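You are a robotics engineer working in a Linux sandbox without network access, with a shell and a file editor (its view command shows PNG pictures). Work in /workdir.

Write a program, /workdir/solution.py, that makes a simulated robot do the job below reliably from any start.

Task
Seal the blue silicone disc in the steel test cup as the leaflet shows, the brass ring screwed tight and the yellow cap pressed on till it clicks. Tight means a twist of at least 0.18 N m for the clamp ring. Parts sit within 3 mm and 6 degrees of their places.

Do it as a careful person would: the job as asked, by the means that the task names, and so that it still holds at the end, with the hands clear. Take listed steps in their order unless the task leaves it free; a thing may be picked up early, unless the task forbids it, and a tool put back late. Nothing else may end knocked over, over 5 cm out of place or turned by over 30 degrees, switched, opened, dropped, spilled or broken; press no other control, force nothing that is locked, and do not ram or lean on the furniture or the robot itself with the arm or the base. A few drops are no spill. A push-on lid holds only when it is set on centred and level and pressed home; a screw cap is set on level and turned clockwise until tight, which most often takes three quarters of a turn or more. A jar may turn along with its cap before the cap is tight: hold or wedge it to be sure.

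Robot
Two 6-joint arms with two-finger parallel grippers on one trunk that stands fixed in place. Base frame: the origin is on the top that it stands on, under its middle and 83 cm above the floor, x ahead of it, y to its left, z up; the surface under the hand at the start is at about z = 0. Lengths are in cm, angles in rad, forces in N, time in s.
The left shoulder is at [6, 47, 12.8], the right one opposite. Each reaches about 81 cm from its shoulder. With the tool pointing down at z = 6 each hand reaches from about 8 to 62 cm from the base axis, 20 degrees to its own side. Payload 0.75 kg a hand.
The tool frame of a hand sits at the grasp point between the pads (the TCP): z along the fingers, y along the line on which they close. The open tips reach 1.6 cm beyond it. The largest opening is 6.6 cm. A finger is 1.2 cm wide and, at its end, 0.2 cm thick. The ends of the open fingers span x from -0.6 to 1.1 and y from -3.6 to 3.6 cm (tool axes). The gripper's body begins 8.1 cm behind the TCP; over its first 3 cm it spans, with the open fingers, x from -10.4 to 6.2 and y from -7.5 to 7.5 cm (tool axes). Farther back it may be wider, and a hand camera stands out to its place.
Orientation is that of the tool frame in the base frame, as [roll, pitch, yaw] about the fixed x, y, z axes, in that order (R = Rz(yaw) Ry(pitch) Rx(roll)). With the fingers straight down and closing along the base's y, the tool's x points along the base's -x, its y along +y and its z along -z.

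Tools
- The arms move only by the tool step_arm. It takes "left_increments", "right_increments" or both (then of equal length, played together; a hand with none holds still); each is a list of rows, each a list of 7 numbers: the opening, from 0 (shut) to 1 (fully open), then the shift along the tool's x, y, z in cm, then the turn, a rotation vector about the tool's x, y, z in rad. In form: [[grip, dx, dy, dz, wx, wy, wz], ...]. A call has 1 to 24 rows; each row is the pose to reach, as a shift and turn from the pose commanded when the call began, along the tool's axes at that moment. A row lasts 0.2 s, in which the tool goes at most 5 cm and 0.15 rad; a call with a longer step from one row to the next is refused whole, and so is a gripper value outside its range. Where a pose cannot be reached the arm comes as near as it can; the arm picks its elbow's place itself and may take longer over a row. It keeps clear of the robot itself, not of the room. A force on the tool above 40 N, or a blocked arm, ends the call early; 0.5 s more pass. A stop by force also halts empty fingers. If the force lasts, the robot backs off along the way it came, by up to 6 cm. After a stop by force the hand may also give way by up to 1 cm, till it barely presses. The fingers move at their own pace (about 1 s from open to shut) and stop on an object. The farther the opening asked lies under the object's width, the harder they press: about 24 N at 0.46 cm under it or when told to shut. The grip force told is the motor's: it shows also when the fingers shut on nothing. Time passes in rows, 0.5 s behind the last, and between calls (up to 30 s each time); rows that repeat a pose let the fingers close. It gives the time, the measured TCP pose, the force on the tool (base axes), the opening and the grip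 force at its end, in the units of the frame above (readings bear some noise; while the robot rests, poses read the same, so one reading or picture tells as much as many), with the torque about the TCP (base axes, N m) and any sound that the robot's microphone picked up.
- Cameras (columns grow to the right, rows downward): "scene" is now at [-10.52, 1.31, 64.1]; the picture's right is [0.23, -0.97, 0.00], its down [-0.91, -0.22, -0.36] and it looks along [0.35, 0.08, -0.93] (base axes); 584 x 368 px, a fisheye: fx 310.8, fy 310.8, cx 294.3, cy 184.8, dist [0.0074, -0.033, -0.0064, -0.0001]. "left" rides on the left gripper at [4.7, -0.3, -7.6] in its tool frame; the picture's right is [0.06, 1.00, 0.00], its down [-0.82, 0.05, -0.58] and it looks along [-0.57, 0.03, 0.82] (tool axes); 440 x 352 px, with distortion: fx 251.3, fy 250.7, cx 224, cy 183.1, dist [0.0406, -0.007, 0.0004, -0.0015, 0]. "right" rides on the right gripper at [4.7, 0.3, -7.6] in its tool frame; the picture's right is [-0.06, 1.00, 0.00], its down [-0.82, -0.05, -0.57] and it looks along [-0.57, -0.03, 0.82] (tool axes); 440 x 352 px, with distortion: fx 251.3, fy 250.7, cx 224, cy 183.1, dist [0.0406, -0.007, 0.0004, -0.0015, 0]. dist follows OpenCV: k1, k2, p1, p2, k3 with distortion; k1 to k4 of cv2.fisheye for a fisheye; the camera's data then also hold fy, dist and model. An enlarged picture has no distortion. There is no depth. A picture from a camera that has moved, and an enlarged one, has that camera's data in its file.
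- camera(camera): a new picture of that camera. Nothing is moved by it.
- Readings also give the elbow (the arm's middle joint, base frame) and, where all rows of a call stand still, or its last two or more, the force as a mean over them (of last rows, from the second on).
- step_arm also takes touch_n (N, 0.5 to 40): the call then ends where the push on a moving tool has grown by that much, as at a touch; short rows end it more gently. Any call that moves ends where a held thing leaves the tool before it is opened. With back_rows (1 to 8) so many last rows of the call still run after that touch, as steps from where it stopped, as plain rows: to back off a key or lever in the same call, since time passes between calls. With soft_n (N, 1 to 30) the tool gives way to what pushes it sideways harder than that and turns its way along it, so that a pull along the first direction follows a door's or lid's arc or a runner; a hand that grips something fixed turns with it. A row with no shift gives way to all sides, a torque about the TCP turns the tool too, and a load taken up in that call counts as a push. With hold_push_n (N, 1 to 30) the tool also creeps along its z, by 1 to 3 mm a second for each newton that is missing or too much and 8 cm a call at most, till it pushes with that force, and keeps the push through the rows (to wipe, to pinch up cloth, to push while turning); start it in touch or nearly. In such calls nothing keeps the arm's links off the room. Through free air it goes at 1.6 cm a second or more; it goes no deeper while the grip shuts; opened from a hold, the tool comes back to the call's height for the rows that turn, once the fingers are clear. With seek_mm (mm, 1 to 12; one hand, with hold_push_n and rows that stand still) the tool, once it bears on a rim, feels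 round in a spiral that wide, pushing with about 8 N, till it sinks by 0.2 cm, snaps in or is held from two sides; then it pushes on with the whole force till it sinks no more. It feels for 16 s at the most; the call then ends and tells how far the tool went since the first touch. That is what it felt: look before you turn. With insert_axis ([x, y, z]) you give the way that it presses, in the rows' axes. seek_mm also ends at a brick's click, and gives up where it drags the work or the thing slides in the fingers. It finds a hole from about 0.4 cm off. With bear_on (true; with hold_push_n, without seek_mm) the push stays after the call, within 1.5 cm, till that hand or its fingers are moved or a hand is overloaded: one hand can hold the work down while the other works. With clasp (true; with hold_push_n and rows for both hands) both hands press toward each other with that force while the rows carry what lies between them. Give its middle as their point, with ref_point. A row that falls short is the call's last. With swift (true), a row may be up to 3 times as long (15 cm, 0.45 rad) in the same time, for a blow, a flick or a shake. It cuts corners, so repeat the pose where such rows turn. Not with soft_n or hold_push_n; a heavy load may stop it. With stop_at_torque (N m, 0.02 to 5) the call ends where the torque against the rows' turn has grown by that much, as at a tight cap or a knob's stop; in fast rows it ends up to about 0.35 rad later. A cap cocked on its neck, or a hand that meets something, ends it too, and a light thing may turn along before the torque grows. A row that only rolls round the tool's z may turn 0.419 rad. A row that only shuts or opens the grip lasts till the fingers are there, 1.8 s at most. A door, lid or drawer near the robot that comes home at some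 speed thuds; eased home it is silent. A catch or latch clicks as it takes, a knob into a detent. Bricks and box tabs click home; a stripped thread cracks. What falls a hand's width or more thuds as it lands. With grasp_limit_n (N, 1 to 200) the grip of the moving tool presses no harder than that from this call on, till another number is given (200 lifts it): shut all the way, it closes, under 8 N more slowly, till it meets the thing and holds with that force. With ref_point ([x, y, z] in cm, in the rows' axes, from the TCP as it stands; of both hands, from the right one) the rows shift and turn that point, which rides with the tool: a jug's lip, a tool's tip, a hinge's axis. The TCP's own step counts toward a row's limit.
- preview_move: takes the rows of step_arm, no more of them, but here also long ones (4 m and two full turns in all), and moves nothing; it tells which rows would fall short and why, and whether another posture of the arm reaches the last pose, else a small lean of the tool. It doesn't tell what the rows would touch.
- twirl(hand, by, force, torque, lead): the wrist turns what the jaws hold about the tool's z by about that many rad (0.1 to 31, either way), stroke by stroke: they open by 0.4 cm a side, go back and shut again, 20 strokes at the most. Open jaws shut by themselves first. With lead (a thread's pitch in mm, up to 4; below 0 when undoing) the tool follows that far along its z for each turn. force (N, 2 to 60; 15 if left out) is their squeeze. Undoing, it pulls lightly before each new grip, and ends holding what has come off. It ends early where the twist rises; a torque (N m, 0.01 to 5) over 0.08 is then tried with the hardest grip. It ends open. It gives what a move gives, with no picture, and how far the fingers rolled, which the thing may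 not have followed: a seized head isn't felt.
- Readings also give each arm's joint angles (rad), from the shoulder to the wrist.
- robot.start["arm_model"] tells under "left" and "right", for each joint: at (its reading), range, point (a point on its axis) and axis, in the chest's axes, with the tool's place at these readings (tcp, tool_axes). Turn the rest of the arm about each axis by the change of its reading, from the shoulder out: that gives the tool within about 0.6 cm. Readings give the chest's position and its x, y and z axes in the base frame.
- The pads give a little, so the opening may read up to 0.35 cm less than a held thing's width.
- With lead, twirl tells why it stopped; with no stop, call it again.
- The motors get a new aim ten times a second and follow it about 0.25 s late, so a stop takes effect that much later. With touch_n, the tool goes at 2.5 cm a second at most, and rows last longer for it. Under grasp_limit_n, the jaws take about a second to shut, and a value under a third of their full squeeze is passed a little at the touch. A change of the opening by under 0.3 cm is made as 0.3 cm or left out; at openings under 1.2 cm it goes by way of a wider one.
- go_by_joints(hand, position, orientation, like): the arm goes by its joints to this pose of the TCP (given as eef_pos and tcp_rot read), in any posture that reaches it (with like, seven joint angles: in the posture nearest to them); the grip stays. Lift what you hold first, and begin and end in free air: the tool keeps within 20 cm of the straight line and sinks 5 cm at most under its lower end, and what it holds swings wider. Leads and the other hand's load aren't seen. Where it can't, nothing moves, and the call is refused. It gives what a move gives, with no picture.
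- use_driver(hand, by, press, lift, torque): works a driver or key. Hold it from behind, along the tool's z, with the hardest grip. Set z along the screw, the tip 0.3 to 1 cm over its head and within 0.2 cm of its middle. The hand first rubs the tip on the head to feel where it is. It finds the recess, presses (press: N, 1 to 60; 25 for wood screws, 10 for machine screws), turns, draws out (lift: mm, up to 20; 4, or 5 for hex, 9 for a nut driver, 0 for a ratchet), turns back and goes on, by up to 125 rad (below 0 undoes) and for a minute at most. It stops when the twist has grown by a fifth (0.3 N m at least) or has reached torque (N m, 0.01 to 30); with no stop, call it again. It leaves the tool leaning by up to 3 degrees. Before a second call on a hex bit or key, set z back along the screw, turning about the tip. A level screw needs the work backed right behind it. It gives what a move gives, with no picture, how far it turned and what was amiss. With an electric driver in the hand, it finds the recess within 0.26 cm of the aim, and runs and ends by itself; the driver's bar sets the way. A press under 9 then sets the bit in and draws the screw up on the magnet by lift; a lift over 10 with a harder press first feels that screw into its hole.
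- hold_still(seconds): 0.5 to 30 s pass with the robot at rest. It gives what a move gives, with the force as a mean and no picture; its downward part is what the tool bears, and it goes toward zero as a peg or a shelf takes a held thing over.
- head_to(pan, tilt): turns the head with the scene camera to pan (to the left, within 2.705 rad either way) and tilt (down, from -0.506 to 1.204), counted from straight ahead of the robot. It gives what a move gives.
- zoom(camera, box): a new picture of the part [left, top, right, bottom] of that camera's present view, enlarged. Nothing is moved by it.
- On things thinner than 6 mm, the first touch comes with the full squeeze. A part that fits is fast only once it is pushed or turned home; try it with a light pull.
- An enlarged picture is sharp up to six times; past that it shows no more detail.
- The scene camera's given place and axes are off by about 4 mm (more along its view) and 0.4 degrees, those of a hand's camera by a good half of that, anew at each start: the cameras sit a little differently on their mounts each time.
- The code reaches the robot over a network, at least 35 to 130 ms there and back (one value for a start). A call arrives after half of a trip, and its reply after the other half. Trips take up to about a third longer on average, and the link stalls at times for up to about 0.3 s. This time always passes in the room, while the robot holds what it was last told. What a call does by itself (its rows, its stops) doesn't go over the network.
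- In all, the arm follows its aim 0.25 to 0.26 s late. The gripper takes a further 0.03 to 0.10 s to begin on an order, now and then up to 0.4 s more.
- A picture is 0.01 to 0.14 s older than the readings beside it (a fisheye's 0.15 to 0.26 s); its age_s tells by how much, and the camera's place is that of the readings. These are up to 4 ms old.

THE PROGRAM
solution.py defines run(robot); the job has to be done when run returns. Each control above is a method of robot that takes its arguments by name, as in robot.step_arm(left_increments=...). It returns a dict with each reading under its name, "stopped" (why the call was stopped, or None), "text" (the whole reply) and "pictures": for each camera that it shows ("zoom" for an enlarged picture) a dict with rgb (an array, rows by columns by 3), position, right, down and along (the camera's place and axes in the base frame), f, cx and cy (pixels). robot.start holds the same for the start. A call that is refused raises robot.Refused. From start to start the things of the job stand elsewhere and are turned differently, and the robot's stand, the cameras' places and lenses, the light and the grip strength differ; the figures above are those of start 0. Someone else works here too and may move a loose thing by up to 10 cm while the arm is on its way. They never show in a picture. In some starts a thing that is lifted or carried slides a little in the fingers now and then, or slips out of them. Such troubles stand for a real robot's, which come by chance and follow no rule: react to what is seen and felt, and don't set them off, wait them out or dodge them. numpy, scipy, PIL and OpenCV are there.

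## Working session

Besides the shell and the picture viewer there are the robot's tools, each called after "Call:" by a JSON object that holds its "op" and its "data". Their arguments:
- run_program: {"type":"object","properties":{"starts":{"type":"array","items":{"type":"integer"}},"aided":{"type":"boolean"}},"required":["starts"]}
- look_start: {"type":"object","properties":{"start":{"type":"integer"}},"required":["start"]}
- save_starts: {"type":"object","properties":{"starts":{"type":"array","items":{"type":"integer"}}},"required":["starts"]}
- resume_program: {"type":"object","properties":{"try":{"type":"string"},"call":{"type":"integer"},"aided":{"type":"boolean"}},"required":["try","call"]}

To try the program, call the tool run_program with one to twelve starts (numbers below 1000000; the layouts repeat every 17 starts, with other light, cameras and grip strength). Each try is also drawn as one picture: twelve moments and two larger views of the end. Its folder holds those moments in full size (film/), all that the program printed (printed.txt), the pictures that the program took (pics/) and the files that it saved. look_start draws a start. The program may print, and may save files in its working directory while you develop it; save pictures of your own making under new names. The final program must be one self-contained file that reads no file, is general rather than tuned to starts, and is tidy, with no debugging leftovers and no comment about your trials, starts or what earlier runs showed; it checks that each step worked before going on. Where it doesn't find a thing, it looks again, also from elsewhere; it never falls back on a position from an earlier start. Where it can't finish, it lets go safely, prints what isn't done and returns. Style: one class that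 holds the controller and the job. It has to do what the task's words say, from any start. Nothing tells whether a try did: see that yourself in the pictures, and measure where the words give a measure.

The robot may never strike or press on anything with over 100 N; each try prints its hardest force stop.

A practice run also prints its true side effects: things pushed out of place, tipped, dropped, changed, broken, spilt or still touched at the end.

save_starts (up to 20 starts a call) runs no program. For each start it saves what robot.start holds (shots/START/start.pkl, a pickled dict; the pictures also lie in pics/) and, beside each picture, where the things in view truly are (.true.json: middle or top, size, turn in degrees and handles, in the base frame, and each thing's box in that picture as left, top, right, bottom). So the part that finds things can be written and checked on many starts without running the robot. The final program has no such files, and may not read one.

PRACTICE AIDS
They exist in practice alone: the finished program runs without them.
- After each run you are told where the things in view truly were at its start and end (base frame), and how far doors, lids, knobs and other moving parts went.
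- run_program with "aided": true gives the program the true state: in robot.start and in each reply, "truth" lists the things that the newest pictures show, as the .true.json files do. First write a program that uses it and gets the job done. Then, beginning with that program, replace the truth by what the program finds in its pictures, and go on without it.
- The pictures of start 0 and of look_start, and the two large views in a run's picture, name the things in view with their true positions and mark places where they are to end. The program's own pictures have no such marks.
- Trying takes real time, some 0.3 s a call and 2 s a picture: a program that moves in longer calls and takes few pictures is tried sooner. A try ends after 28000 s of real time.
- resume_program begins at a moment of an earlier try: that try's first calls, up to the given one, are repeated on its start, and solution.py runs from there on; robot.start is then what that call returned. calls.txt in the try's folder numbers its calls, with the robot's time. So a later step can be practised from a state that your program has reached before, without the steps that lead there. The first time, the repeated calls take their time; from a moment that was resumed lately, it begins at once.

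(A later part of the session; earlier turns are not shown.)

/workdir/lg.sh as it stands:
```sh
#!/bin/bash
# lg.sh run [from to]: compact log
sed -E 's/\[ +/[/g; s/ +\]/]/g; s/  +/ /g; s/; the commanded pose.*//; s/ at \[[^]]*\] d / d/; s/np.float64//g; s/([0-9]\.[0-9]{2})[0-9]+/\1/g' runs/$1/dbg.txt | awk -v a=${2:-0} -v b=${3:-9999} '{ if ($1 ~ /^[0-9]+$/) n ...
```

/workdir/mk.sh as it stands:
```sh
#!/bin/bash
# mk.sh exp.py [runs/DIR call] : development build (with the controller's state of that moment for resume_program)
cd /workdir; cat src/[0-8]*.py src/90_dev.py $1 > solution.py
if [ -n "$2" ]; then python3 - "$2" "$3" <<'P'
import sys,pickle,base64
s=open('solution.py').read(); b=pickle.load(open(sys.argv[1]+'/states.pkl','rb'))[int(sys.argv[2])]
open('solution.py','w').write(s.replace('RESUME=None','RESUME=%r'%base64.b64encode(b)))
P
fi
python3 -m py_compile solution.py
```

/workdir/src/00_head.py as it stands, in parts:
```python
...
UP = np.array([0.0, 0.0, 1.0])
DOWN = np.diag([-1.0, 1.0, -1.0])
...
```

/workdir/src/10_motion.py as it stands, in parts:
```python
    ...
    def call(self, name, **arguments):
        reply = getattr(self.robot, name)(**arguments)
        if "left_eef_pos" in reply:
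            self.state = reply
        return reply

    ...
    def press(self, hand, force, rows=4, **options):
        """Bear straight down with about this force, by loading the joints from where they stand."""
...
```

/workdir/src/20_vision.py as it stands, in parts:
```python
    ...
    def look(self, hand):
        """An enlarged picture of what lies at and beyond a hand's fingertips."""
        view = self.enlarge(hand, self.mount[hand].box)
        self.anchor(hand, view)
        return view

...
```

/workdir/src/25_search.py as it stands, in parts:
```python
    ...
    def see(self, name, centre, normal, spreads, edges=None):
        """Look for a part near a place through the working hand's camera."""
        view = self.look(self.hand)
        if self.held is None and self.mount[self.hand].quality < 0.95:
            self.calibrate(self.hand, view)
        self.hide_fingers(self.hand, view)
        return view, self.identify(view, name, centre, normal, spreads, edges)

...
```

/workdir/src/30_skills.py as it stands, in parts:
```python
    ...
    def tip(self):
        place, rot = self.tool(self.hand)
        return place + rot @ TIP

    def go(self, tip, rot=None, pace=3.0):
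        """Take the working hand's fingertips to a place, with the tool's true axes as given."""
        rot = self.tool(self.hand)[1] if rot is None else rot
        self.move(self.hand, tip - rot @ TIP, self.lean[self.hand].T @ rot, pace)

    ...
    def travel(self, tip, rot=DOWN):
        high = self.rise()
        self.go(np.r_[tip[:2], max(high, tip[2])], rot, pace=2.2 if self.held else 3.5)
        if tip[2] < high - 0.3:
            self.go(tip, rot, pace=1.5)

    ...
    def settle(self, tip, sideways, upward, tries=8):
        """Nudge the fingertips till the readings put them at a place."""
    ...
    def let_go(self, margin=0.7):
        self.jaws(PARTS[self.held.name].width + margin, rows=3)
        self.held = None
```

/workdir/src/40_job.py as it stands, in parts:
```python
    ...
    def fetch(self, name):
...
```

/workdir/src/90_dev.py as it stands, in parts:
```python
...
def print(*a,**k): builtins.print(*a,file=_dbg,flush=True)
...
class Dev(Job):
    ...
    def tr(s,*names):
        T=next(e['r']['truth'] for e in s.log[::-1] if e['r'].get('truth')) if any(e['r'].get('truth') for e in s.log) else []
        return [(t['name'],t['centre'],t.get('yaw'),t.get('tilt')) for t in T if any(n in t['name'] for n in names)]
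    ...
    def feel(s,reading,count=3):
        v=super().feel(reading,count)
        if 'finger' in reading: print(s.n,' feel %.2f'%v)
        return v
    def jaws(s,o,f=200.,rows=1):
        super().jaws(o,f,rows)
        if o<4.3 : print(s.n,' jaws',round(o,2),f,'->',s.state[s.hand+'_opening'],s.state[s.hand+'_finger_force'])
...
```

Call:
{"op": "resume_program", "data": {"try": "040_start22", "call": 84, "aided": true}}

```text
start 22: the program crashed; ended at 116 s after 7 calls; force stops 0; side effects: none; picture: runs/041_start22/film.png
truly, at the start (base frame, cm): test cup middle [17.4, 2.8, 2.2], turned -23.0 degrees; desiccant capsule middle [28.4, 25.8, 1.8], turned -78.0 degrees; flat gasket middle [21.1, 24.3, 1.7], turned -78.0 degrees; silicone disc middle [22.8, 16.4, 1.7], turned -78.0 degrees; flat gasket middle [30.1, 18.0, 1.7], turned -78.0 degrees; slip ring middle [22.8, -13.9, 2.0], turned -123.0 degrees; clamp ring middle [29.5, -29.3, 1.6], turned 22.0 degrees; dust cap middle [13.7, -24.9, 1.1], turned 28.0 degrees; parts board middle [24.9, 21.0, 0.9], turned -78.0 degrees; parts board middle [23.1, -18.9, 0.9], turned -123.0 degrees; table sign middle [54.0, 28.0, 5.5], turned -174.0 degrees; wiring chart middle [65.0, 42.7, 17.6], turned 180.0 degrees; sealed pad case middle [32.2, -42.5, 1.6], turned -86.0 degrees; parts board middle [27.0, -42.5, 0.4], turned -90.0 degrees; sealed button tin middle [23.5, -42.5, 1.7], turned -97.0 degrees; rubber strip middle [35.0, 60.0, 1.9], turned 180.0 degrees
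truly, at the end (base frame, cm): test cup middle [17.4, 2.8, 2.2], turned -23.0 degrees; desiccant capsule middle [17.4, 2.8, 2.0], turned -83.0 degrees; flat gasket middle [21.1, 24.3, 1.7], turned -78.0 degrees; silicone disc middle [22.8, 16.4, 1.7], turned -78.0 degrees; flat gasket middle [30.1, 17.9, 1.7], turned -71.0 degrees; slip ring middle [22.8, -13.9, 2.0], turned -123.0 degrees; clamp ring middle [29.5, -29.3, 1.6], turned 22.0 degrees; dust cap middle [13.7, -24.9, 1.1], turned 28.0 degrees; parts board middle [24.9, 21.0, 0.9], turned -78.0 degrees; sealed button tin middle [23.5, -42.5, 1.7], turned -97.0 degrees; table sign middle [54.0, 28.0, 5.5], turned -174.0 degrees; parts board middle [27.0, -42.5, 0.4], turned -90.0 degrees; sealed pad case middle [32.2, -42.5, 1.6], turned -86.0 degrees; parts board middle [23.1, -18.9, 0.9], turned -123.0 degrees; rubber strip middle [35.0, 60.0, 1.9], turned 180.0 degrees; parts board middle [35.0, 60.5, 0.8], turned 180.0 degrees
Traceback (most recent call last):
  File "solution.py", line 1025, in run
    try: main(j)
         ~~~~^^^
  File "solution.py", line 1038, in main
    j.jaws(0,F,4); rep('limit %d'%F)
                   ~~~^^^^^^^^^^^^^^
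  File "solution.py", line 1032, in rep
    try: j.see_held(); c=j.held.centre-TIP; n=j.held.normal
         ~~~~~~~~~~^^
  File "solution.py", line 543, in see_held
    raise RuntimeError(f"the {name} is not in the fingers")
RuntimeError: the gasket is not in the fingers
```

```bash
cd /workdir && W=220 ./lg.sh 041_start22 | grep "REP\|LOST\|STOP\|jaws"
```

```text
REP start 4.2 0.1 [-0.08 0.01 -0.28] [0.01 0.01 -1.] [('flat gasket', [21.1, 24.3, 1.7], -78.0, 0), ('flat gasket', [29.9, 18.0, 2.2], -80.0, 0)]
88 jaws 0 1 -> 0.0 6.2
LOST limit 1 0.0 6.3 [('flat gasket', [21.1, 24.3, 1.7], -78.0, 0), ('flat gasket', [30.1, 17.9, 1.7], -71.0, 0)]
```

```bash
cd /workdir && cat > g2.py <<'E'
def main(j):
    h='left'; j.held=None
    g=np.array([21.8,8.1,.2])+j.offset[h]
    j.jaws(5.4); j.travel(g+4*UP); f=j.see('gasket',g,UP,(.7,.5,.015))[1]
    j.go(f.centre+1*UP); f=j.see('gasket',f.centre,UP,(.25,.15,.015))[1]
    def rep(tag):
        F=j.feel('finger_force',2); o=j.state['left_opening']; j.look(h)
        print('REP',j.n,tag,o,'%.1f'%F,j.tip()-f.centre,j.state['left_force'],j.tr('gask')[-1])
    for force in(200,3):
        j.jaws(1.8); goal=f.centre+[0,1.85,0]
        j.go(goal+.3*UP,DOWN,pace=.7); j.settle(goal+.3*UP,.1,.1); rep('above')
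        j.go(goal-.3*UP,DOWN,pace=.3); rep('down'); j.press(h,0); rep('relax')
        j.jaws(0,force,3); rep('shut')
        t=j.tip(); j.go(t+.6*UP,DOWN,pace=.5); rep('lift')
        j.call('hold_still',seconds=10); rep('wait')
        j.go(t+4*UP,DOWN); j.go(t+.5*UP,DOWN); rep('moved')
        j.jaws(1.8); j.go(t+1.2*UP-[0,1.85,0],DOWN); j.jaws(5.4); f=j.see('gasket',f.centre,UP,(.5,.15,.015))[1]
E
./mk.sh g2.py runs/040_start22 87
```

```text
(no output)
```

Call:
{"op": "resume_program", "data": {"try": "040_start22", "call": 87, "aided": true}}

```text
start 22: the program ran to its end; ended at 223 s after 90 calls; force stops 0; side effects: none; picture: runs/042_start22/film.png
truly, at the start (base frame, cm): test cup middle [17.4, 2.8, 2.2], turned -23.0 degrees; desiccant capsule middle [28.4, 25.8, 1.8], turned -78.0 degrees; flat gasket middle [21.1, 24.3, 1.7], turned -78.0 degrees; silicone disc middle [22.8, 16.4, 1.7], turned -78.0 degrees; flat gasket middle [30.1, 18.0, 1.7], turned -78.0 degrees; slip ring middle [22.8, -13.9, 2.0], turned -123.0 degrees; clamp ring middle [29.5, -29.3, 1.6], turned 22.0 degrees; dust cap middle [13.7, -24.9, 1.1], turned 28.0 degrees; parts board middle [24.9, 21.0, 0.9], turned -78.0 degrees; parts board middle [23.1, -18.9, 0.9], turned -123.0 degrees; table sign middle [54.0, 28.0, 5.5], turned -174.0 degrees; wiring chart middle [65.0, 42.7, 17.6], turned 180.0 degrees; sealed pad case middle [32.2, -42.5, 1.6], turned -86.0 degrees; parts board middle [27.0, -42.5, 0.4], turned -90.0 degrees; sealed button tin middle [23.5, -42.5, 1.7], turned -97.0 degrees; rubber strip middle [35.0, 60.0, 1.9], turned 180.0 degrees
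truly, at the end (base frame, cm): test cup middle [17.4, 2.8, 2.2], turned -23.0 degrees; desiccant capsule middle [17.4, 2.8, 2.0], turned -83.0 degrees; flat gasket middle [20.5, 22.6, 1.7], turned -74.0 degrees; silicone disc middle [22.7, 15.6, 1.7], turned -75.0 degrees; flat gasket middle [17.5, 2.8, 3.4], turned -72.0 degrees; slip ring middle [22.8, -13.9, 2.0], turned -123.0 degrees; clamp ring middle [29.5, -29.3, 1.6], turned 22.0 degrees; dust cap middle [13.7, -24.9, 1.1], turned 28.0 degrees; parts board middle [24.5, 19.6, 0.9], turned -74.0 degrees; sealed button tin middle [23.5, -42.5, 1.7], turned -97.0 degrees; parts board middle [27.0, -42.5, 0.4], turned -90.0 degrees; sealed pad case middle [32.2, -42.5, 1.6], turned -86.0 degrees; parts board middle [23.1, -18.9, 0.9], turned -123.0 degrees; sixth island drawer middle [8.2, -16.0, -17.1], slid to 0.0 (shut 0.0, open 36.0); table sign middle [54.0, 28.0, 5.5], turned -174.0 degrees
truly, parts that move: sixth island drawer slides from 0 (shut) to 360 (open) mm: 0 at the start, 0 to 0 on the way, 0 at the end
```

```bash
cd /workdir && W=220 ./lg.sh 042_start22 | grep -v "feel"
```

```text
91 120s gasket NO q0.03 s1.00 tool [0.34 1.13 3.75] tilt [0. -0.] d[-0.41 1.44 0.14]
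93 122s gasket NO q0.11 s1.00 tool [0.03 0.05 1.06] tilt [0. 0.] d[-0.05 -0. -0.03]
94 jaws 1.8 200.0 -> 1.8 0.2
REP 106 above 1.75 0.1 [0.05 1.78 0.57] [-0.1, -3.8, 7.5] ('flat gasket', [17.5, 2.8, 3.4], -72.0, 0)
REP 110 down 1.8 0.4 [0.05 1.75 0.57] [-3.7, 5.3, 17.0] ('flat gasket', [17.5, 2.8, 3.4], -72.0, 0)
REP 114 relax 1.8 0.2 [0.04 1.75 0.57] [-0.8, -2.7, 11.0] ('flat gasket', [17.5, 2.8, 3.4], -72.0, 0)
115 jaws 0 200 -> 0.0 23.6
REP 118 shut 0.0 23.5 [0.33 1.91 0.57] [0.7, -1.7, 10.5] ('flat gasket', [17.5, 2.8, 3.4], -72.0, 0)
REP 122 lift 0.0 23.1 [0.25 2.39 0.59] [-1.4, 4.2, 1.6] ('flat gasket', [17.5, 2.8, 3.4], -72.0, 0)
REP 126 wait 0.0 23.5 [0.31 2.41 0.54] [-1.8, 2.5, 0.8] ('flat gasket', [17.5, 2.8, 3.4], -72.0, 0)
REP 131 moved 0.0 23.1 [0.23 2.3 0.56] [0.2, -1.1, -0.9] ('flat gasket', [17.5, 2.8, 3.4], -72.0, 0)
132 jaws 1.8 200.0 -> 1.8 0.0
135 172s gasket NO q0.12 s1.00 tool [-0.26 0.53 1.17] tilt [-0.1 -0.] d[0.43 0.41 0.06]
136 jaws 1.8 200.0 -> 1.8 0.1
REP 148 above 1.78 0.1 [0.08 1.72 0.5] [0.9, -0.6, 6.5] ('flat gasket', [17.5, 2.8, 3.4], -72.0, 0)
REP 152 down 1.82 0.8 [0.09 1.7 0.51] [1.6, 0.9, 15.5] ('flat gasket', [17.5, 2.8, 3.4], -72.0, 0)
REP 156 relax 1.82 1.1 [0.09 1.7 0.52] [2.1, -2.0, 10.4] ('flat gasket', [17.5, 2.8, 3.4], -72.0, 0)
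157 jaws 0 3 -> 0.0 2.0
REP 160 shut 0.0 1.4 [0.12 1.77 0.5] [1.9, -3.0, 10.4] ('flat gasket', [17.5, 2.8, 3.4], -72.0, 0)
REP 164 lift 0.0 0.1 [-0.05 2.14 0.53] [-0.8, 2.1, 1.7] ('flat gasket', [17.5, 2.8, 3.4], -72.0, 0)
REP 168 wait 0.0 0.1 [-0.05 2.13 0.49] [-0.7, 2.4, 3.5] ('flat gasket', [17.5, 2.8, 3.4], -72.0, 0)
REP 173 moved 0.0 0.1 [0.07 2.2 0.51] [-0.2, 1.0, -1.6] ('flat gasket', [17.5, 2.8, 3.4], -72.0, 0)
174 jaws 1.8 200.0 -> 1.8 0.0
177 223s gasket NO q0.09 s1.00 tool [-0.14 0.41 1.37] tilt [0. 0.] d[0.17 0.2 0.03]
```

```bash
cd /workdir; cat > g2.py <<'E'
def main(j):
    h='left'; j.fetch('gasket'); t=j.tip()
    j.go(t+[0,1.1,0],DOWN,pace=.5); j.let_go(); j.go(j.tip()+1.2*UP,DOWN)
    f=j.see('gasket',t+[0,1.1,0],UP,(.4,.15,.05))[1]; assert f.found
    def rep(tag):
        F=j.feel('finger_force',2); o=j.state['left_opening']; j.look(h)
        print('REP',j.n,tag,o,'%.1f'%F,j.tip()-f.centre,j.state['left_force'],j.tr('gask'))
    for force in(3,200):
        j.jaws(1.6); goal=f.centre+[0,1.85,0]
        j.go(goal+.3*UP,DOWN,pace=.7); j.settle(goal+.3*UP,.1,.1)
        j.go(goal-.5*UP,DOWN,pace=.3); j.settle(goal-.5*UP,.1,.1); rep('down')
        j.jaws(0,force,3); rep('shut')
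        t=j.tip(); j.go(t+.6*UP,DOWN,pace=.5); rep('lift')
        j.call('hold_still',seconds=10); rep('wait')
        j.go(t+4*UP,DOWN); j.go(t+.2*UP,DOWN); rep('moved')
        j.jaws(1.6); j.go(t+1.6*UP,DOWN); j.go(t+1.6*UP-[0,1.85,0],DOWN); j.jaws(5.4); f=j.see('gasket',f.centre,UP,(.5,.15,.05))[1]; assert f.found
E
./mk.sh g2.py
```

```text
(no output)
```

Call:
{"op": "run_program", "data": {"starts": [22], "aided": true}}

```text
start 22: the program crashed; ended at 118 s after 108 calls; force stops 0; side effects: none; picture: runs/043_start22/film.png
truly, at the start (base frame, cm): test cup middle [17.4, 2.8, 2.2], turned -23.0 degrees; desiccant capsule middle [28.4, 25.8, 1.8], turned -78.0 degrees; flat gasket middle [21.1, 24.3, 1.7], turned -78.0 degrees; silicone disc middle [22.8, 16.4, 1.7], turned -78.0 degrees; flat gasket middle [30.1, 18.0, 1.7], turned -78.0 degrees; slip ring middle [22.8, -13.9, 2.0], turned -123.0 degrees; clamp ring middle [29.5, -29.3, 1.6], turned 22.0 degrees; dust cap middle [13.7, -24.9, 1.1], turned 28.0 degrees; parts board middle [24.9, 21.0, 0.9], turned -78.0 degrees; parts board middle [23.1, -18.9, 0.9], turned -123.0 degrees; table sign middle [54.0, 28.0, 5.5], turned -174.0 degrees; wiring chart middle [65.0, 42.7, 17.6], turned 180.0 degrees; sealed pad case middle [32.2, -42.5, 1.6], turned -86.0 degrees; parts board middle [27.0, -42.5, 0.4], turned -90.0 degrees; sealed button tin middle [23.5, -42.5, 1.7], turned -97.0 degrees; rubber strip middle [35.0, 60.0, 1.9], turned 180.0 degrees
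truly, at the end (base frame, cm): test cup middle [17.4, 2.8, 2.2], turned -23.0 degrees; desiccant capsule middle [28.5, 25.8, 1.8], turned -78.0 degrees; flat gasket middle [21.1, 24.2, 1.7], turned -78.0 degrees; silicone disc middle [22.8, 16.4, 1.7], turned -78.0 degrees; flat gasket middle [30.1, 18.8, 1.6], turned -80.0 degrees; slip ring middle [22.8, -13.9, 2.0], turned -123.0 degrees; clamp ring middle [29.5, -29.3, 1.6], turned 22.0 degrees; dust cap middle [13.7, -24.9, 1.1], turned 28.0 degrees; parts board middle [24.9, 20.9, 0.9], turned -78.0 degrees; table sign middle [54.0, 28.0, 5.5], turned -174.0 degrees; sealed button tin middle [23.5, -42.5, 1.7], turned -97.0 degrees; parts board middle [27.0, -42.5, 0.4], turned -90.0 degrees; sealed pad case middle [32.2, -42.5, 1.6], turned -86.0 degrees; parts board middle [23.1, -18.9, 0.9], turned -123.0 degrees; rubber strip middle [35.0, 60.0, 1.9], turned 180.0 degrees; parts board middle [35.0, 60.5, 0.8], turned 180.0 degrees
truly, parts that move: sixth island drawer slides from 0 (shut) to 360 (open) mm: 0 at the start, 0 to 0 on the way, 0 at the end
Traceback (most recent call last):
  File "solution.py", line 1025, in run
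    try: main(j)
         ~~~~^^^
  File "solution.py", line 1031, in main
    f=j.see('gasket',t+[0,1.1,0],UP,(.4,.15,.05))[1]; assert f.found
                                                             ^^^^^^^
AssertionError
```

```bash
cd /workdir && W=220 ./lg.sh 043_start22 20 | sed "s/'flat gasket', //g"
```

```text
21 26s gasket OK q1.00 s1.00 tool [-0.54 0.06 3.99] tilt [-0.3 0.1] d[0.4 0.28 -0.02]
23 28s gasket OK q0.94 s1.00 tool [-0.22 0.05 0.7] tilt [-0.4 -0.] d[-0.01 -0.01 -0.01]
27 33s gasket OK q0.84 s1.00 tool [-0. -0.02 -0.45] tilt [-0.2 -0.1] d[0.01 -0.02 0.03]
29 jaws 4.2 200.0 -> 4.2 0.0
31 jaws 4.16 200.0 -> 4.2 0.0
33 jaws 4.2 200.0 -> 4.2 0.0
35 jaws 4.16 200.0 -> 4.2 0.1
38 feel 0.03
40 jaws 4.1 1.0 -> 4.15 1.9
45 52s gasket OK q0.87 s1.00 tool [0.04 -0.02 -0.45] tilt [-0.4 -0.1] d[0.01 0.02 0.01]
47 jaws 4.2 200.0 -> 4.2 1.5
49 jaws 4.16 200.0 -> 4.2 0.0
51 jaws 4.2 200.0 -> 4.2 0.0
53 jaws 4.16 200.0 -> 4.2 0.2
56 feel 0.03
58 jaws 4.1 1.0 -> 4.18 2.7
63 75s gasket OK q0.79 s1.00 tool [-0.06 -0.21 -0.47] tilt [0.1 -0.2] d[0.07 -0.18 -0.]
65 76s gasket OK q0.88 s1.00 tool [0.05 -0.07 -0.46] tilt [0. -0.3] d[-0.02 -0.01 0.]
67 jaws 4.2 200.0 -> 4.18 0.1
70 feel 0.03
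72 jaws 4.16 200.0 -> 4.18 0.1
75 feel 0.07
77 jaws 4.2 200.0 -> 4.18 0.0
79 jaws 4.16 200.0 -> 4.18 0.1
82 feel 0.10
84 jaws 4.1 1.0 -> 4.13 1.0
87 feel 1.47
92 102s gasket OK q0.90 s1.00 tool [-0.06 0.05 -0.46] tilt [0.1 -0.3] d[0.02 0.01 0.01]
94 jaws 4.2 200.0 -> 4.25 0.7
97 feel 0.10
99 jaws 4.16 200.0 -> 4.15 0.2
102 feel 0.37
104 112s gasket OK q0.78 s0.83 tool [0.14 0.01 -0.43] tilt [0.5 0.] d[-0.08 0.02 -0.01]
108 117s gasket NO q0.31 s1.00 tool [0.11 0.01 1.47] tilt [-0.2 8.9] d[-0.11 -0.01 -0.09]
```

```bash
cd /workdir && cat runs/023_start12/printed.txt runs/023_start12/dbg.txt 2>/dev/null | grep " rel " | sed -E 's/\[ *[^ ]+ +[^ ]+ +([^ ]+) *\]/\1/' | awk '{printf "%s%s:%s/%s ", substr($1,1,1),$3,$4,$5}'; echo; cat runs/024_start12/printed.txt | grep TRIAL | sed -E 's/  +/ /g' | cut -c1-170; cat runs/026_start1[23]/printed.txt runs/026_start1[23]/dbg.txt 2>/dev/null| grep " rel " | sed -E 's/  +/ /g; s/ q .*//' | cut -c1-110 | sort -k2,2 -k4,4 | head -60
```

```text
d0.8:4.1/7.8 d0.74:4.1/8.0 d0.62:4.1/8.4 d0.5:4.1/8.5 d0.46:4.1/8.3 d0.35:4.1/8.6 d0.29:4.1/8.1 d0.2:4.1/8.4 d0.19:4.1/8.6 d0.12:4.1/8.1 d0.08:4.1/4.3 g0.79:4.13/9.1 g0.77:4.13/8.9 g0.65:4.13/8.9 g0.56:4.13/8.7 g0.47:4.13/8.8 g0.34:4.13/8.6 g0.34:4.13/8.6 g0.2:4.13/9.2 g0.18:4.13/8.9 g0.07:4.1/8.7 g0.06:4.06/7.0 
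TRIAL (0, 0, 0, 0, 3) at [-0.08 0.01 -0.57] up [-0.12 0.11 0.33] slip [-0.08 0.01 0.27] (4.16, 5.2, [-90.0]) (4.13, 4.6, [-92.0])
TRIAL (4, 0, 0, 0, 3) at [ 0.06 0.02 -0.61] up [-0.06 -0. 0.42] slip [-0.21 -0. 0.34] (4.13, 3.4, [-91.0]) (4.06, 4.1, [-98.0])
TRIAL (-4, 0, 0, 0, 3) at [ 0.03 0.02 -0.58] up [-0.14 -0.01 0.4 ] slip [ 0.02 -0.01 0.32] (4.1, 3.9, [-97.0]) (4.1, 5.5, [-97.0])
TRIAL (0, 20, 0, 0, 3) at [ 0.1 0.01 -0.51] up [0.02 0.01 0.48] slip [-0.15 0. 0.42] (4.1, 3.9, [-98.0]) (4.1, 3.7, [-98.0])
TRIAL (0, -20, 0, 0, 3) at [-0.27 0. -0.41] up [-0.01 -0.05 0.46] slip [0.26 0.01 0.24] (4.1, 4.1, [-97.0]) (4.1, 5.8, [-97.0])
TRIAL (0, 0, 0, 0.45, 3) at [ 0.33 0.02 -0.56] up [ 0.07 -0.14 0.4 ] slip [ 0.01 -0. 0.35] (4.1, 4.4, [-98.0]) (4.1, 3.7, [-98.0])
TRIAL (0, 0, 0, -0.45, 3) at [-0.39 0.02 -0.64] up [ 0.13 -0.07 0.47] slip [ 0.03 -0. 0.42] (4.1, 4.6, [-98.0]) (4.1, 4.9, [-97.0])
TRIAL (0, 0, 6, 0, 3) at [-0.02 0.02 -0.6 ] up [ 0.02 -0.12 0.56] slip [ 0.03 -0.01 0.47] (4.16, 2.3, [-98.0]) (4.13, 5.7, [-97.0])
TRIAL (0, 0, 12, 0, 3) at [-0.05 0.01 -0.57] up [-0. -0.07 0.49] slip [-0.09 -0. 0.5 ] (4.16, 2.9, [-91.0]) (4.1, 5.6, [-85.0])
TRIAL (0, 0, 0, 0, 200) at [ 0.02 0. -0.63] up [-0.16 0.22 0.19] slip [-0.03 0.02 0.15] (4.06, 33.0, [-86.0]) (3.52, 32.0, [])
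1 P rel 0.0 dyaw -1 -1 4.19/0.6 4.19/0.6 4.19/0.6 d0 0.62 lift 0.36 slip 0.00 -0.00
1 P rel 0.0 dyaw 0 0 4.19/0.6 4.19/1.0 4.19/0.7 d0 0.63 lift 0.52 slip 0.03 0.01
13 P rel 0.0 dyaw 0 0 4.19/0.6 4.19/0.7 4.19/0.8 d0 0.62 lift 0.39 slip -0.01 -0.01
7 P rel 0.0 dyaw 0 0 4.19/0.7 4.19/0.4 4.19/0.2 d0 0.55 lift 0.33 slip 0.01 -0.01
7 P rel 0.0 dyaw 1 1 4.19/0.9 4.19/1.2 4.19/1.3 d0 0.58 lift 0.32 slip 0.33 0.34
10 P rel 11.2 dyaw -1 -1 4.21/0.2 4.21/0.1 4.21/0.4 d0 0.66 lift 0.31 slip 0.30 0.31
10 P rel 11.2 dyaw 0 0 4.22/0.1 4.22/0.0 4.22/0.1 d0 0.55 lift 0.32 slip 0.32 0.36
4 P rel 11.2 dyaw 1 1 4.16/0.2 4.16/0.2 4.16/0.3 d0 0.63 lift 0.32 slip 0.01 -0.00
4 P rel 11.2 dyaw 2 -1 4.21/0.0 4.22/0.7 4.21/0.1 d0 0.60 lift 0.17 slip 0.05 0.21
2 Q rel 0.0 dyaw -1 -2 4.19/3.0 4.11/1.1 4.11/0.6 d0 0.57 lift 0.48 slip 0.24 0.23
2 Q rel 0.0 dyaw 0 -1 4.16/3.0 4.10/0.6 4.16/2.5 d0 0.58 lift 0.47 slip 0.49 0.45
8 Q rel 0.0 dyaw 0 -1 4.16/2.6 4.13/1.8 4.16/2.9 d0 0.64 lift 0.30 slip 0.26 0.25
8 Q rel 0.0 dyaw 0 0 4.17/3.1 4.12/1.1 4.17/2.2 d0 0.61 lift 0.47 slip 0.29 0.42
11 Q rel 11.2 dyaw 0 0 4.13/1.0 4.13/1.1 4.13/1.1 d0 0.52 lift 0.48 slip 0.01 0.00
11 Q rel 11.2 dyaw 1 2 4.13/0.5 4.13/0.1 4.13/0.6 d0 0.61 lift 0.42 slip 0.02 -0.01
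5 Q rel 11.2 dyaw -1 -1 4.12/0.2 4.12/0.5 4.12/0.8 d0 0.53 lift 0.41 slip 0.02 -0.00
5 Q rel 11.2 dyaw 0 0 4.13/2.7 4.06/0.4 4.06/0.5 d0 0.66 lift 0.43 slip 0.22 0.23
0 S rel 0.0 dyaw -1 -2 4.16/3.6 4.13/3.3 4.16/3.2 d0 0.56 lift 0.45 slip 0.36 0.36
0 S rel 0.0 dyaw 0 -1 4.17/3.3 4.10/1.1 4.17/3.7 d0 0.60 lift 0.35 slip 0.41 0.33
12 S rel 0.0 dyaw 0 0 4.19/1.6 4.16/4.0 4.16/3.3 d0 0.62 lift 0.36 slip 0.37 0.38
6 S rel 0.0 dyaw 0 -2 4.19/1.5 4.13/3.5 4.16/3.5 d0 0.63 lift 0.41 slip 0.34 0.35
6 S rel 0.0 dyaw 1 0 4.17/3.7 4.13/3.5 4.17/3.5 d0 0.58 lift 0.34 slip 0.37 0.39
3 S rel 11.2 dyaw 0 -2 4.13/3.5 4.13/3.5 4.13/3.5 d0 0.63 lift 0.41 slip 0.30 0.30
3 S rel 11.2 dyaw 1 0 4.13/3.4 4.10/4.1 4.11/3.5 d0 0.53 lift 0.52 slip 0.46 0.47
9 S rel 11.2 dyaw 0 -1 4.12/3.4 4.00/15.1 4.11/3.8 d0 0.62 lift 0.25 slip 0.23 0.22
9 S rel 11.2 dyaw 1 3 4.13/3.7 4.06/3.4 4.10/3.6 d0 0.57 lift 0.34 slip 0.21 0.23
```

```bash
cd /workdir && cat > g2.py <<'E'
def main(j):
    h='left'; j.fetch('gasket'); t=np.array([27.,4,.2])+j.offset[h]
    j.go(j.tip()+1.5*UP); j.go(t+3*UP,DOWN); j.go(t+.2*UP,DOWN,pace=1); j.let_go(); j.go(j.tip()+1.2*UP,DOWN)
    f=j.see('gasket',t,UP,(.4,.15,.015))[1]; assert f.found
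    def rep(tag):
        F=j.feel('finger_force',2); o=j.state['left_opening']; j.look(h)
        print('REP',j.n,tag,o,'%.1f'%F,j.tip()-f.centre,j.state['left_force'],j.tr('gask'))
    for force in(3,200,8):
        j.jaws(1.6); goal=f.centre+[0,1.85,0]
        j.go(goal+.3*UP,DOWN,pace=.7); j.settle(goal+.3*UP,.1,.1)
        j.go(goal-.3*UP,DOWN,pace=.3); rep('down')
        j.jaws(0,force,3); rep('shut')
        t=j.tip(); j.go(t+.6*UP,DOWN,pace=.5); rep('lift')
        j.call('hold_still',seconds=10); rep('wait')
        j.go(t+4*UP,DOWN); j.go(t+.3*UP,DOWN); rep('moved')
        j.jaws(1.6); j.go(t+1.6*UP,DOWN); j.go(t+1.6*UP-[0,1.85,0],DOWN); j.jaws(5.4); f=j.see('gasket',f.centre,UP,(.5,.15,.015))[1]; assert f.found
E
./mk.sh g2.py
```

```text
(no output)
```

Call:
{"op": "run_program", "data": {"starts": [22], "aided": true}}

```text
start 22: the program ran to its end; ended at 197 s after 160 calls; force stops 0; side effects: none; picture: runs/044_start22/film.png
truly, at the start (base frame, cm): test cup middle [17.4, 2.8, 2.2], turned -23.0 degrees; desiccant capsule middle [28.4, 25.8, 1.8], turned -78.0 degrees; flat gasket middle [21.1, 24.3, 1.7], turned -78.0 degrees; silicone disc middle [22.8, 16.4, 1.7], turned -78.0 degrees; flat gasket middle [30.1, 18.0, 1.7], turned -78.0 degrees; slip ring middle [22.8, -13.9, 2.0], turned -123.0 degrees; clamp ring middle [29.5, -29.3, 1.6], turned 22.0 degrees; dust cap middle [13.7, -24.9, 1.1], turned 28.0 degrees; parts board middle [24.9, 21.0, 0.9], turned -78.0 degrees; parts board middle [23.1, -18.9, 0.9], turned -123.0 degrees; table sign middle [54.0, 28.0, 5.5], turned -174.0 degrees; wiring chart middle [65.0, 42.7, 17.6], turned 180.0 degrees; sealed pad case middle [32.2, -42.5, 1.6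], turned -86.0 degrees; parts board middle [27.0, -42.5, 0.4], turned -90.0 degrees; sealed button tin middle [23.5, -42.5, 1.7], turned -97.0 degrees; rubber strip middle [35.0, 60.0, 1.9], turned 180.0 degrees
truly, at the end (base frame, cm): test cup middle [17.4, 2.8, 2.2], turned -23.0 degrees; desiccant capsule middle [28.4, 25.8, 1.8], turned -78.0 degrees; flat gasket middle [21.1, 24.3, 1.7], turned -78.0 degrees; silicone disc middle [22.8, 16.4, 1.7], turned -78.0 degrees; flat gasket middle [26.9, 4.3, 0.1], turned -72.0 degrees; slip ring middle [22.8, -13.9, 2.0], turned -123.0 degrees; clamp ring middle [29.5, -29.3, 1.6], turned 22.0 degrees; dust cap middle [13.7, -24.9, 1.1], turned 28.0 degrees; parts board middle [24.9, 21.0, 0.9], turned -78.0 degrees; parts board middle [23.1, -18.9, 0.9], turned -123.0 degrees; sealed button tin middle [23.5, -42.5, 1.7], turned -97.0 degrees; parts board middle [27.0, -42.5, 0.4], turned -90.0 degrees; sealed pad case middle [32.2, -42.5, 1.6], turned -86.0 degrees; sixth island drawer middle [8.2, -16.0, -17.1], slid to 0.0 (shut 0.0, open 36.0); table sign middle [54.0, 28.0, 5.5], turned -174.0 degrees
truly, parts that move: sixth island drawer slides from 0 (shut) to 360 (open) mm: 0 at the start, 0 to 0 on the way, 0 at the end
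```

```bash
cd /workdir && W=220 ./lg.sh 044_start22 20 | sed "s/'flat gasket', //g" | grep -v "jaws 4.[12]"
```

```text
21 25s gasket OK q1.00 s1.00 tool [-0.26 -0.12 3.89] tilt [-0.2 0.1] d[0.31 0.16 -0.02]
23 27s gasket OK q0.98 s1.00 tool [-0.24 0.01 0.72] tilt [-0.3 0.] d[-0.03 0.03 -0.02]
31 38s gasket OK q0.82 s1.00 tool [-0.03 -0.04 -0.42] tilt [-0.2 -0.] d[0. -0.05 0.05]
36 feel 0.13
41 feel 0.07
50 55s gasket OK q0.86 s1.00 tool [0.01 0.09 -0.42] tilt [-0. -0.1] d[0.07 0.05 -0.03]
52 57s gasket OK q0.88 s1.00 tool [-0.08 -0.02 -0.41] tilt [-0.3 -0.1] d[0.02 0. 0.04]
57 feel 0.87
62 feel 0.27
64 72s gasket OK q0.85 s0.83 tool [-0.06 0.01 -0.34] tilt [-0.7 0.8] d[0.06 0. 0.02]
70 81s gasket OK q0.88 s1.00 tool [-0.08 0.03 0.87] tilt [0.1 0.] d[0.02 -0.1 -0.01]
71 jaws 1.6 200.0 -> 1.61 0.1
76 feel 0.10
REP 77 down 1.61 0.1 [0.17 1.91 -0.09] [-1.1, 3.3, -0.5] [([21.1, 24.3, 1.7], -78.0, 0), ([27.2, 4.0, 0.1], -71.0, 0)]
78 jaws 0 3 -> 0.55 4.4
80 feel 4.45
REP 81 shut 0.55 4.5 [0.14 1.86 -0.11] [0.1, -0.2, -0.1] [([21.1, 24.3, 1.7], -78.0, 0), ([27.2, 4.0, 0.1], -72.0, 0)]
84 feel 4.50
REP 85 lift 0.55 4.5 [0.14 1.8 0.55] [0.5, -0.5, -1.2] [([21.1, 24.3, 1.7], -78.0, 0), ([27.2, 4.0, 0.8], -72.0, 0)]
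88 feel 4.55
REP 89 wait 0.55 4.5 [0.12 1.78 0.58] [-0.4, -0.5, -1.0] [([21.1, 24.3, 1.7], -78.0, 0), ([27.2, 3.9, 0.8], -72.0, 0)]
93 feel 3.90
REP 94 moved 0.55 3.9 [0.05 2.06 0.09] [-1.7, 2.9, -1.9] [([21.1, 24.3, 1.7], -78.0, 0), ([27.1, 4.2, 0.3], -72.0, 1)]
95 jaws 1.6 200.0 -> 1.56 0.1
99 119s gasket OK q0.86 s1.00 tool [-0.02 0.11 1.3] tilt [0.1 0.1] d[-0.06 0.18 -0.01]
100 jaws 1.6 200.0 -> 1.56 0.0
107 feel 0.05
REP 108 down 1.56 0.1 [0.05 1.69 -0.08] [-1.3, 3.1, -1.0] [([21.1, 24.3, 1.7], -78.0, 0), ([27.1, 4.1, 0.1], -72.0, 0)]
109 jaws 0 200 -> 0.48 29.8
111 feel 29.95
REP 112 shut 0.48 30.0 [0.07 1.65 -0.08] [-2.1, 2.7, 0.4] [([21.1, 24.3, 1.7], -78.0, 0), ([27.1, 4.0, 0.1], -72.0, 0)]
115 feel 30.05
REP 116 lift 0.48 30.1 [0.17 1.52 0.69] [-0.6, -0.9, -0.3] [([21.1, 24.3, 1.7], -78.0, 0), ([27.2, 3.9, 0.9], -72.0, 0)]
119 feel 30.25
REP 120 wait 0.48 30.2 [0.19 1.53 0.71] [1.1, -0.8, -0.8] [([21.1, 24.3, 1.7], -78.0, 0), ([27.2, 3.9, 0.9], -72.0, 1)]
124 feel 29.85
REP 125 moved 0.48 29.9 [0.05 1.74 0.13] [-1.4, 3.1, -1.4] [([21.1, 24.3, 1.7], -78.0, 0), ([27.1, 4.1, 0.3], -73.0, 0)]
126 jaws 1.6 200.0 -> 1.56 0.0
130 159s gasket OK q0.90 s1.00 tool [-0.14 0.34 1.34] tilt [0.3 -0.] d[-0.07 -0.05 0.03]
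131 jaws 1.6 200.0 -> 1.56 0.1
137 feel 0.05
REP 138 down 1.56 0.1 [0.11 1.98 -0.11] [0.7, -0.5, -0.1] [([21.1, 24.3, 1.7], -78.0, 0), ([27.1, 4.1, 0.1], -72.0, 0)]
139 jaws 0 8 -> 0.55 7.0
141 feel 6.90
REP 142 shut 0.55 6.9 [0.1 1.96 -0.11] [1.3, -0.4, 0.5] [([21.1, 24.3, 1.7], -78.0, 0), ([27.1, 4.2, 0.1], -72.0, 1)]
145 feel 7.35
REP 146 lift 0.55 7.3 [0.02 2.17 0.45] [-1.5, 1.3, -1.2] [([21.1, 24.3, 1.7], -78.0, 0), ([27.0, 4.5, 0.7], -72.0, 1)]
149 feel 7.30
REP 150 wait 0.55 7.3 [0.09 2.08 0.52] [-1.5, 0.6, -0.9] [([21.1, 24.3, 1.7], -78.0, 0), ([27.0, 4.4, 0.8], -72.0, 1)]
154 feel 7.35
REP 155 moved 0.55 7.3 [-0.01 1.98 -0.12] [-0.8, 1.0, -1.0] [([21.1, 24.3, 1.7], -78.0, 0), ([26.9, 4.3, 0.1], -72.0, 0)]
156 jaws 1.6 200.0 -> 1.63 0.1
160 197s gasket OK q0.82 s1.00 tool [0.35 -0.08 1.43] tilt [0.1 0.] d[-0.08 0.14 -0.03]
```

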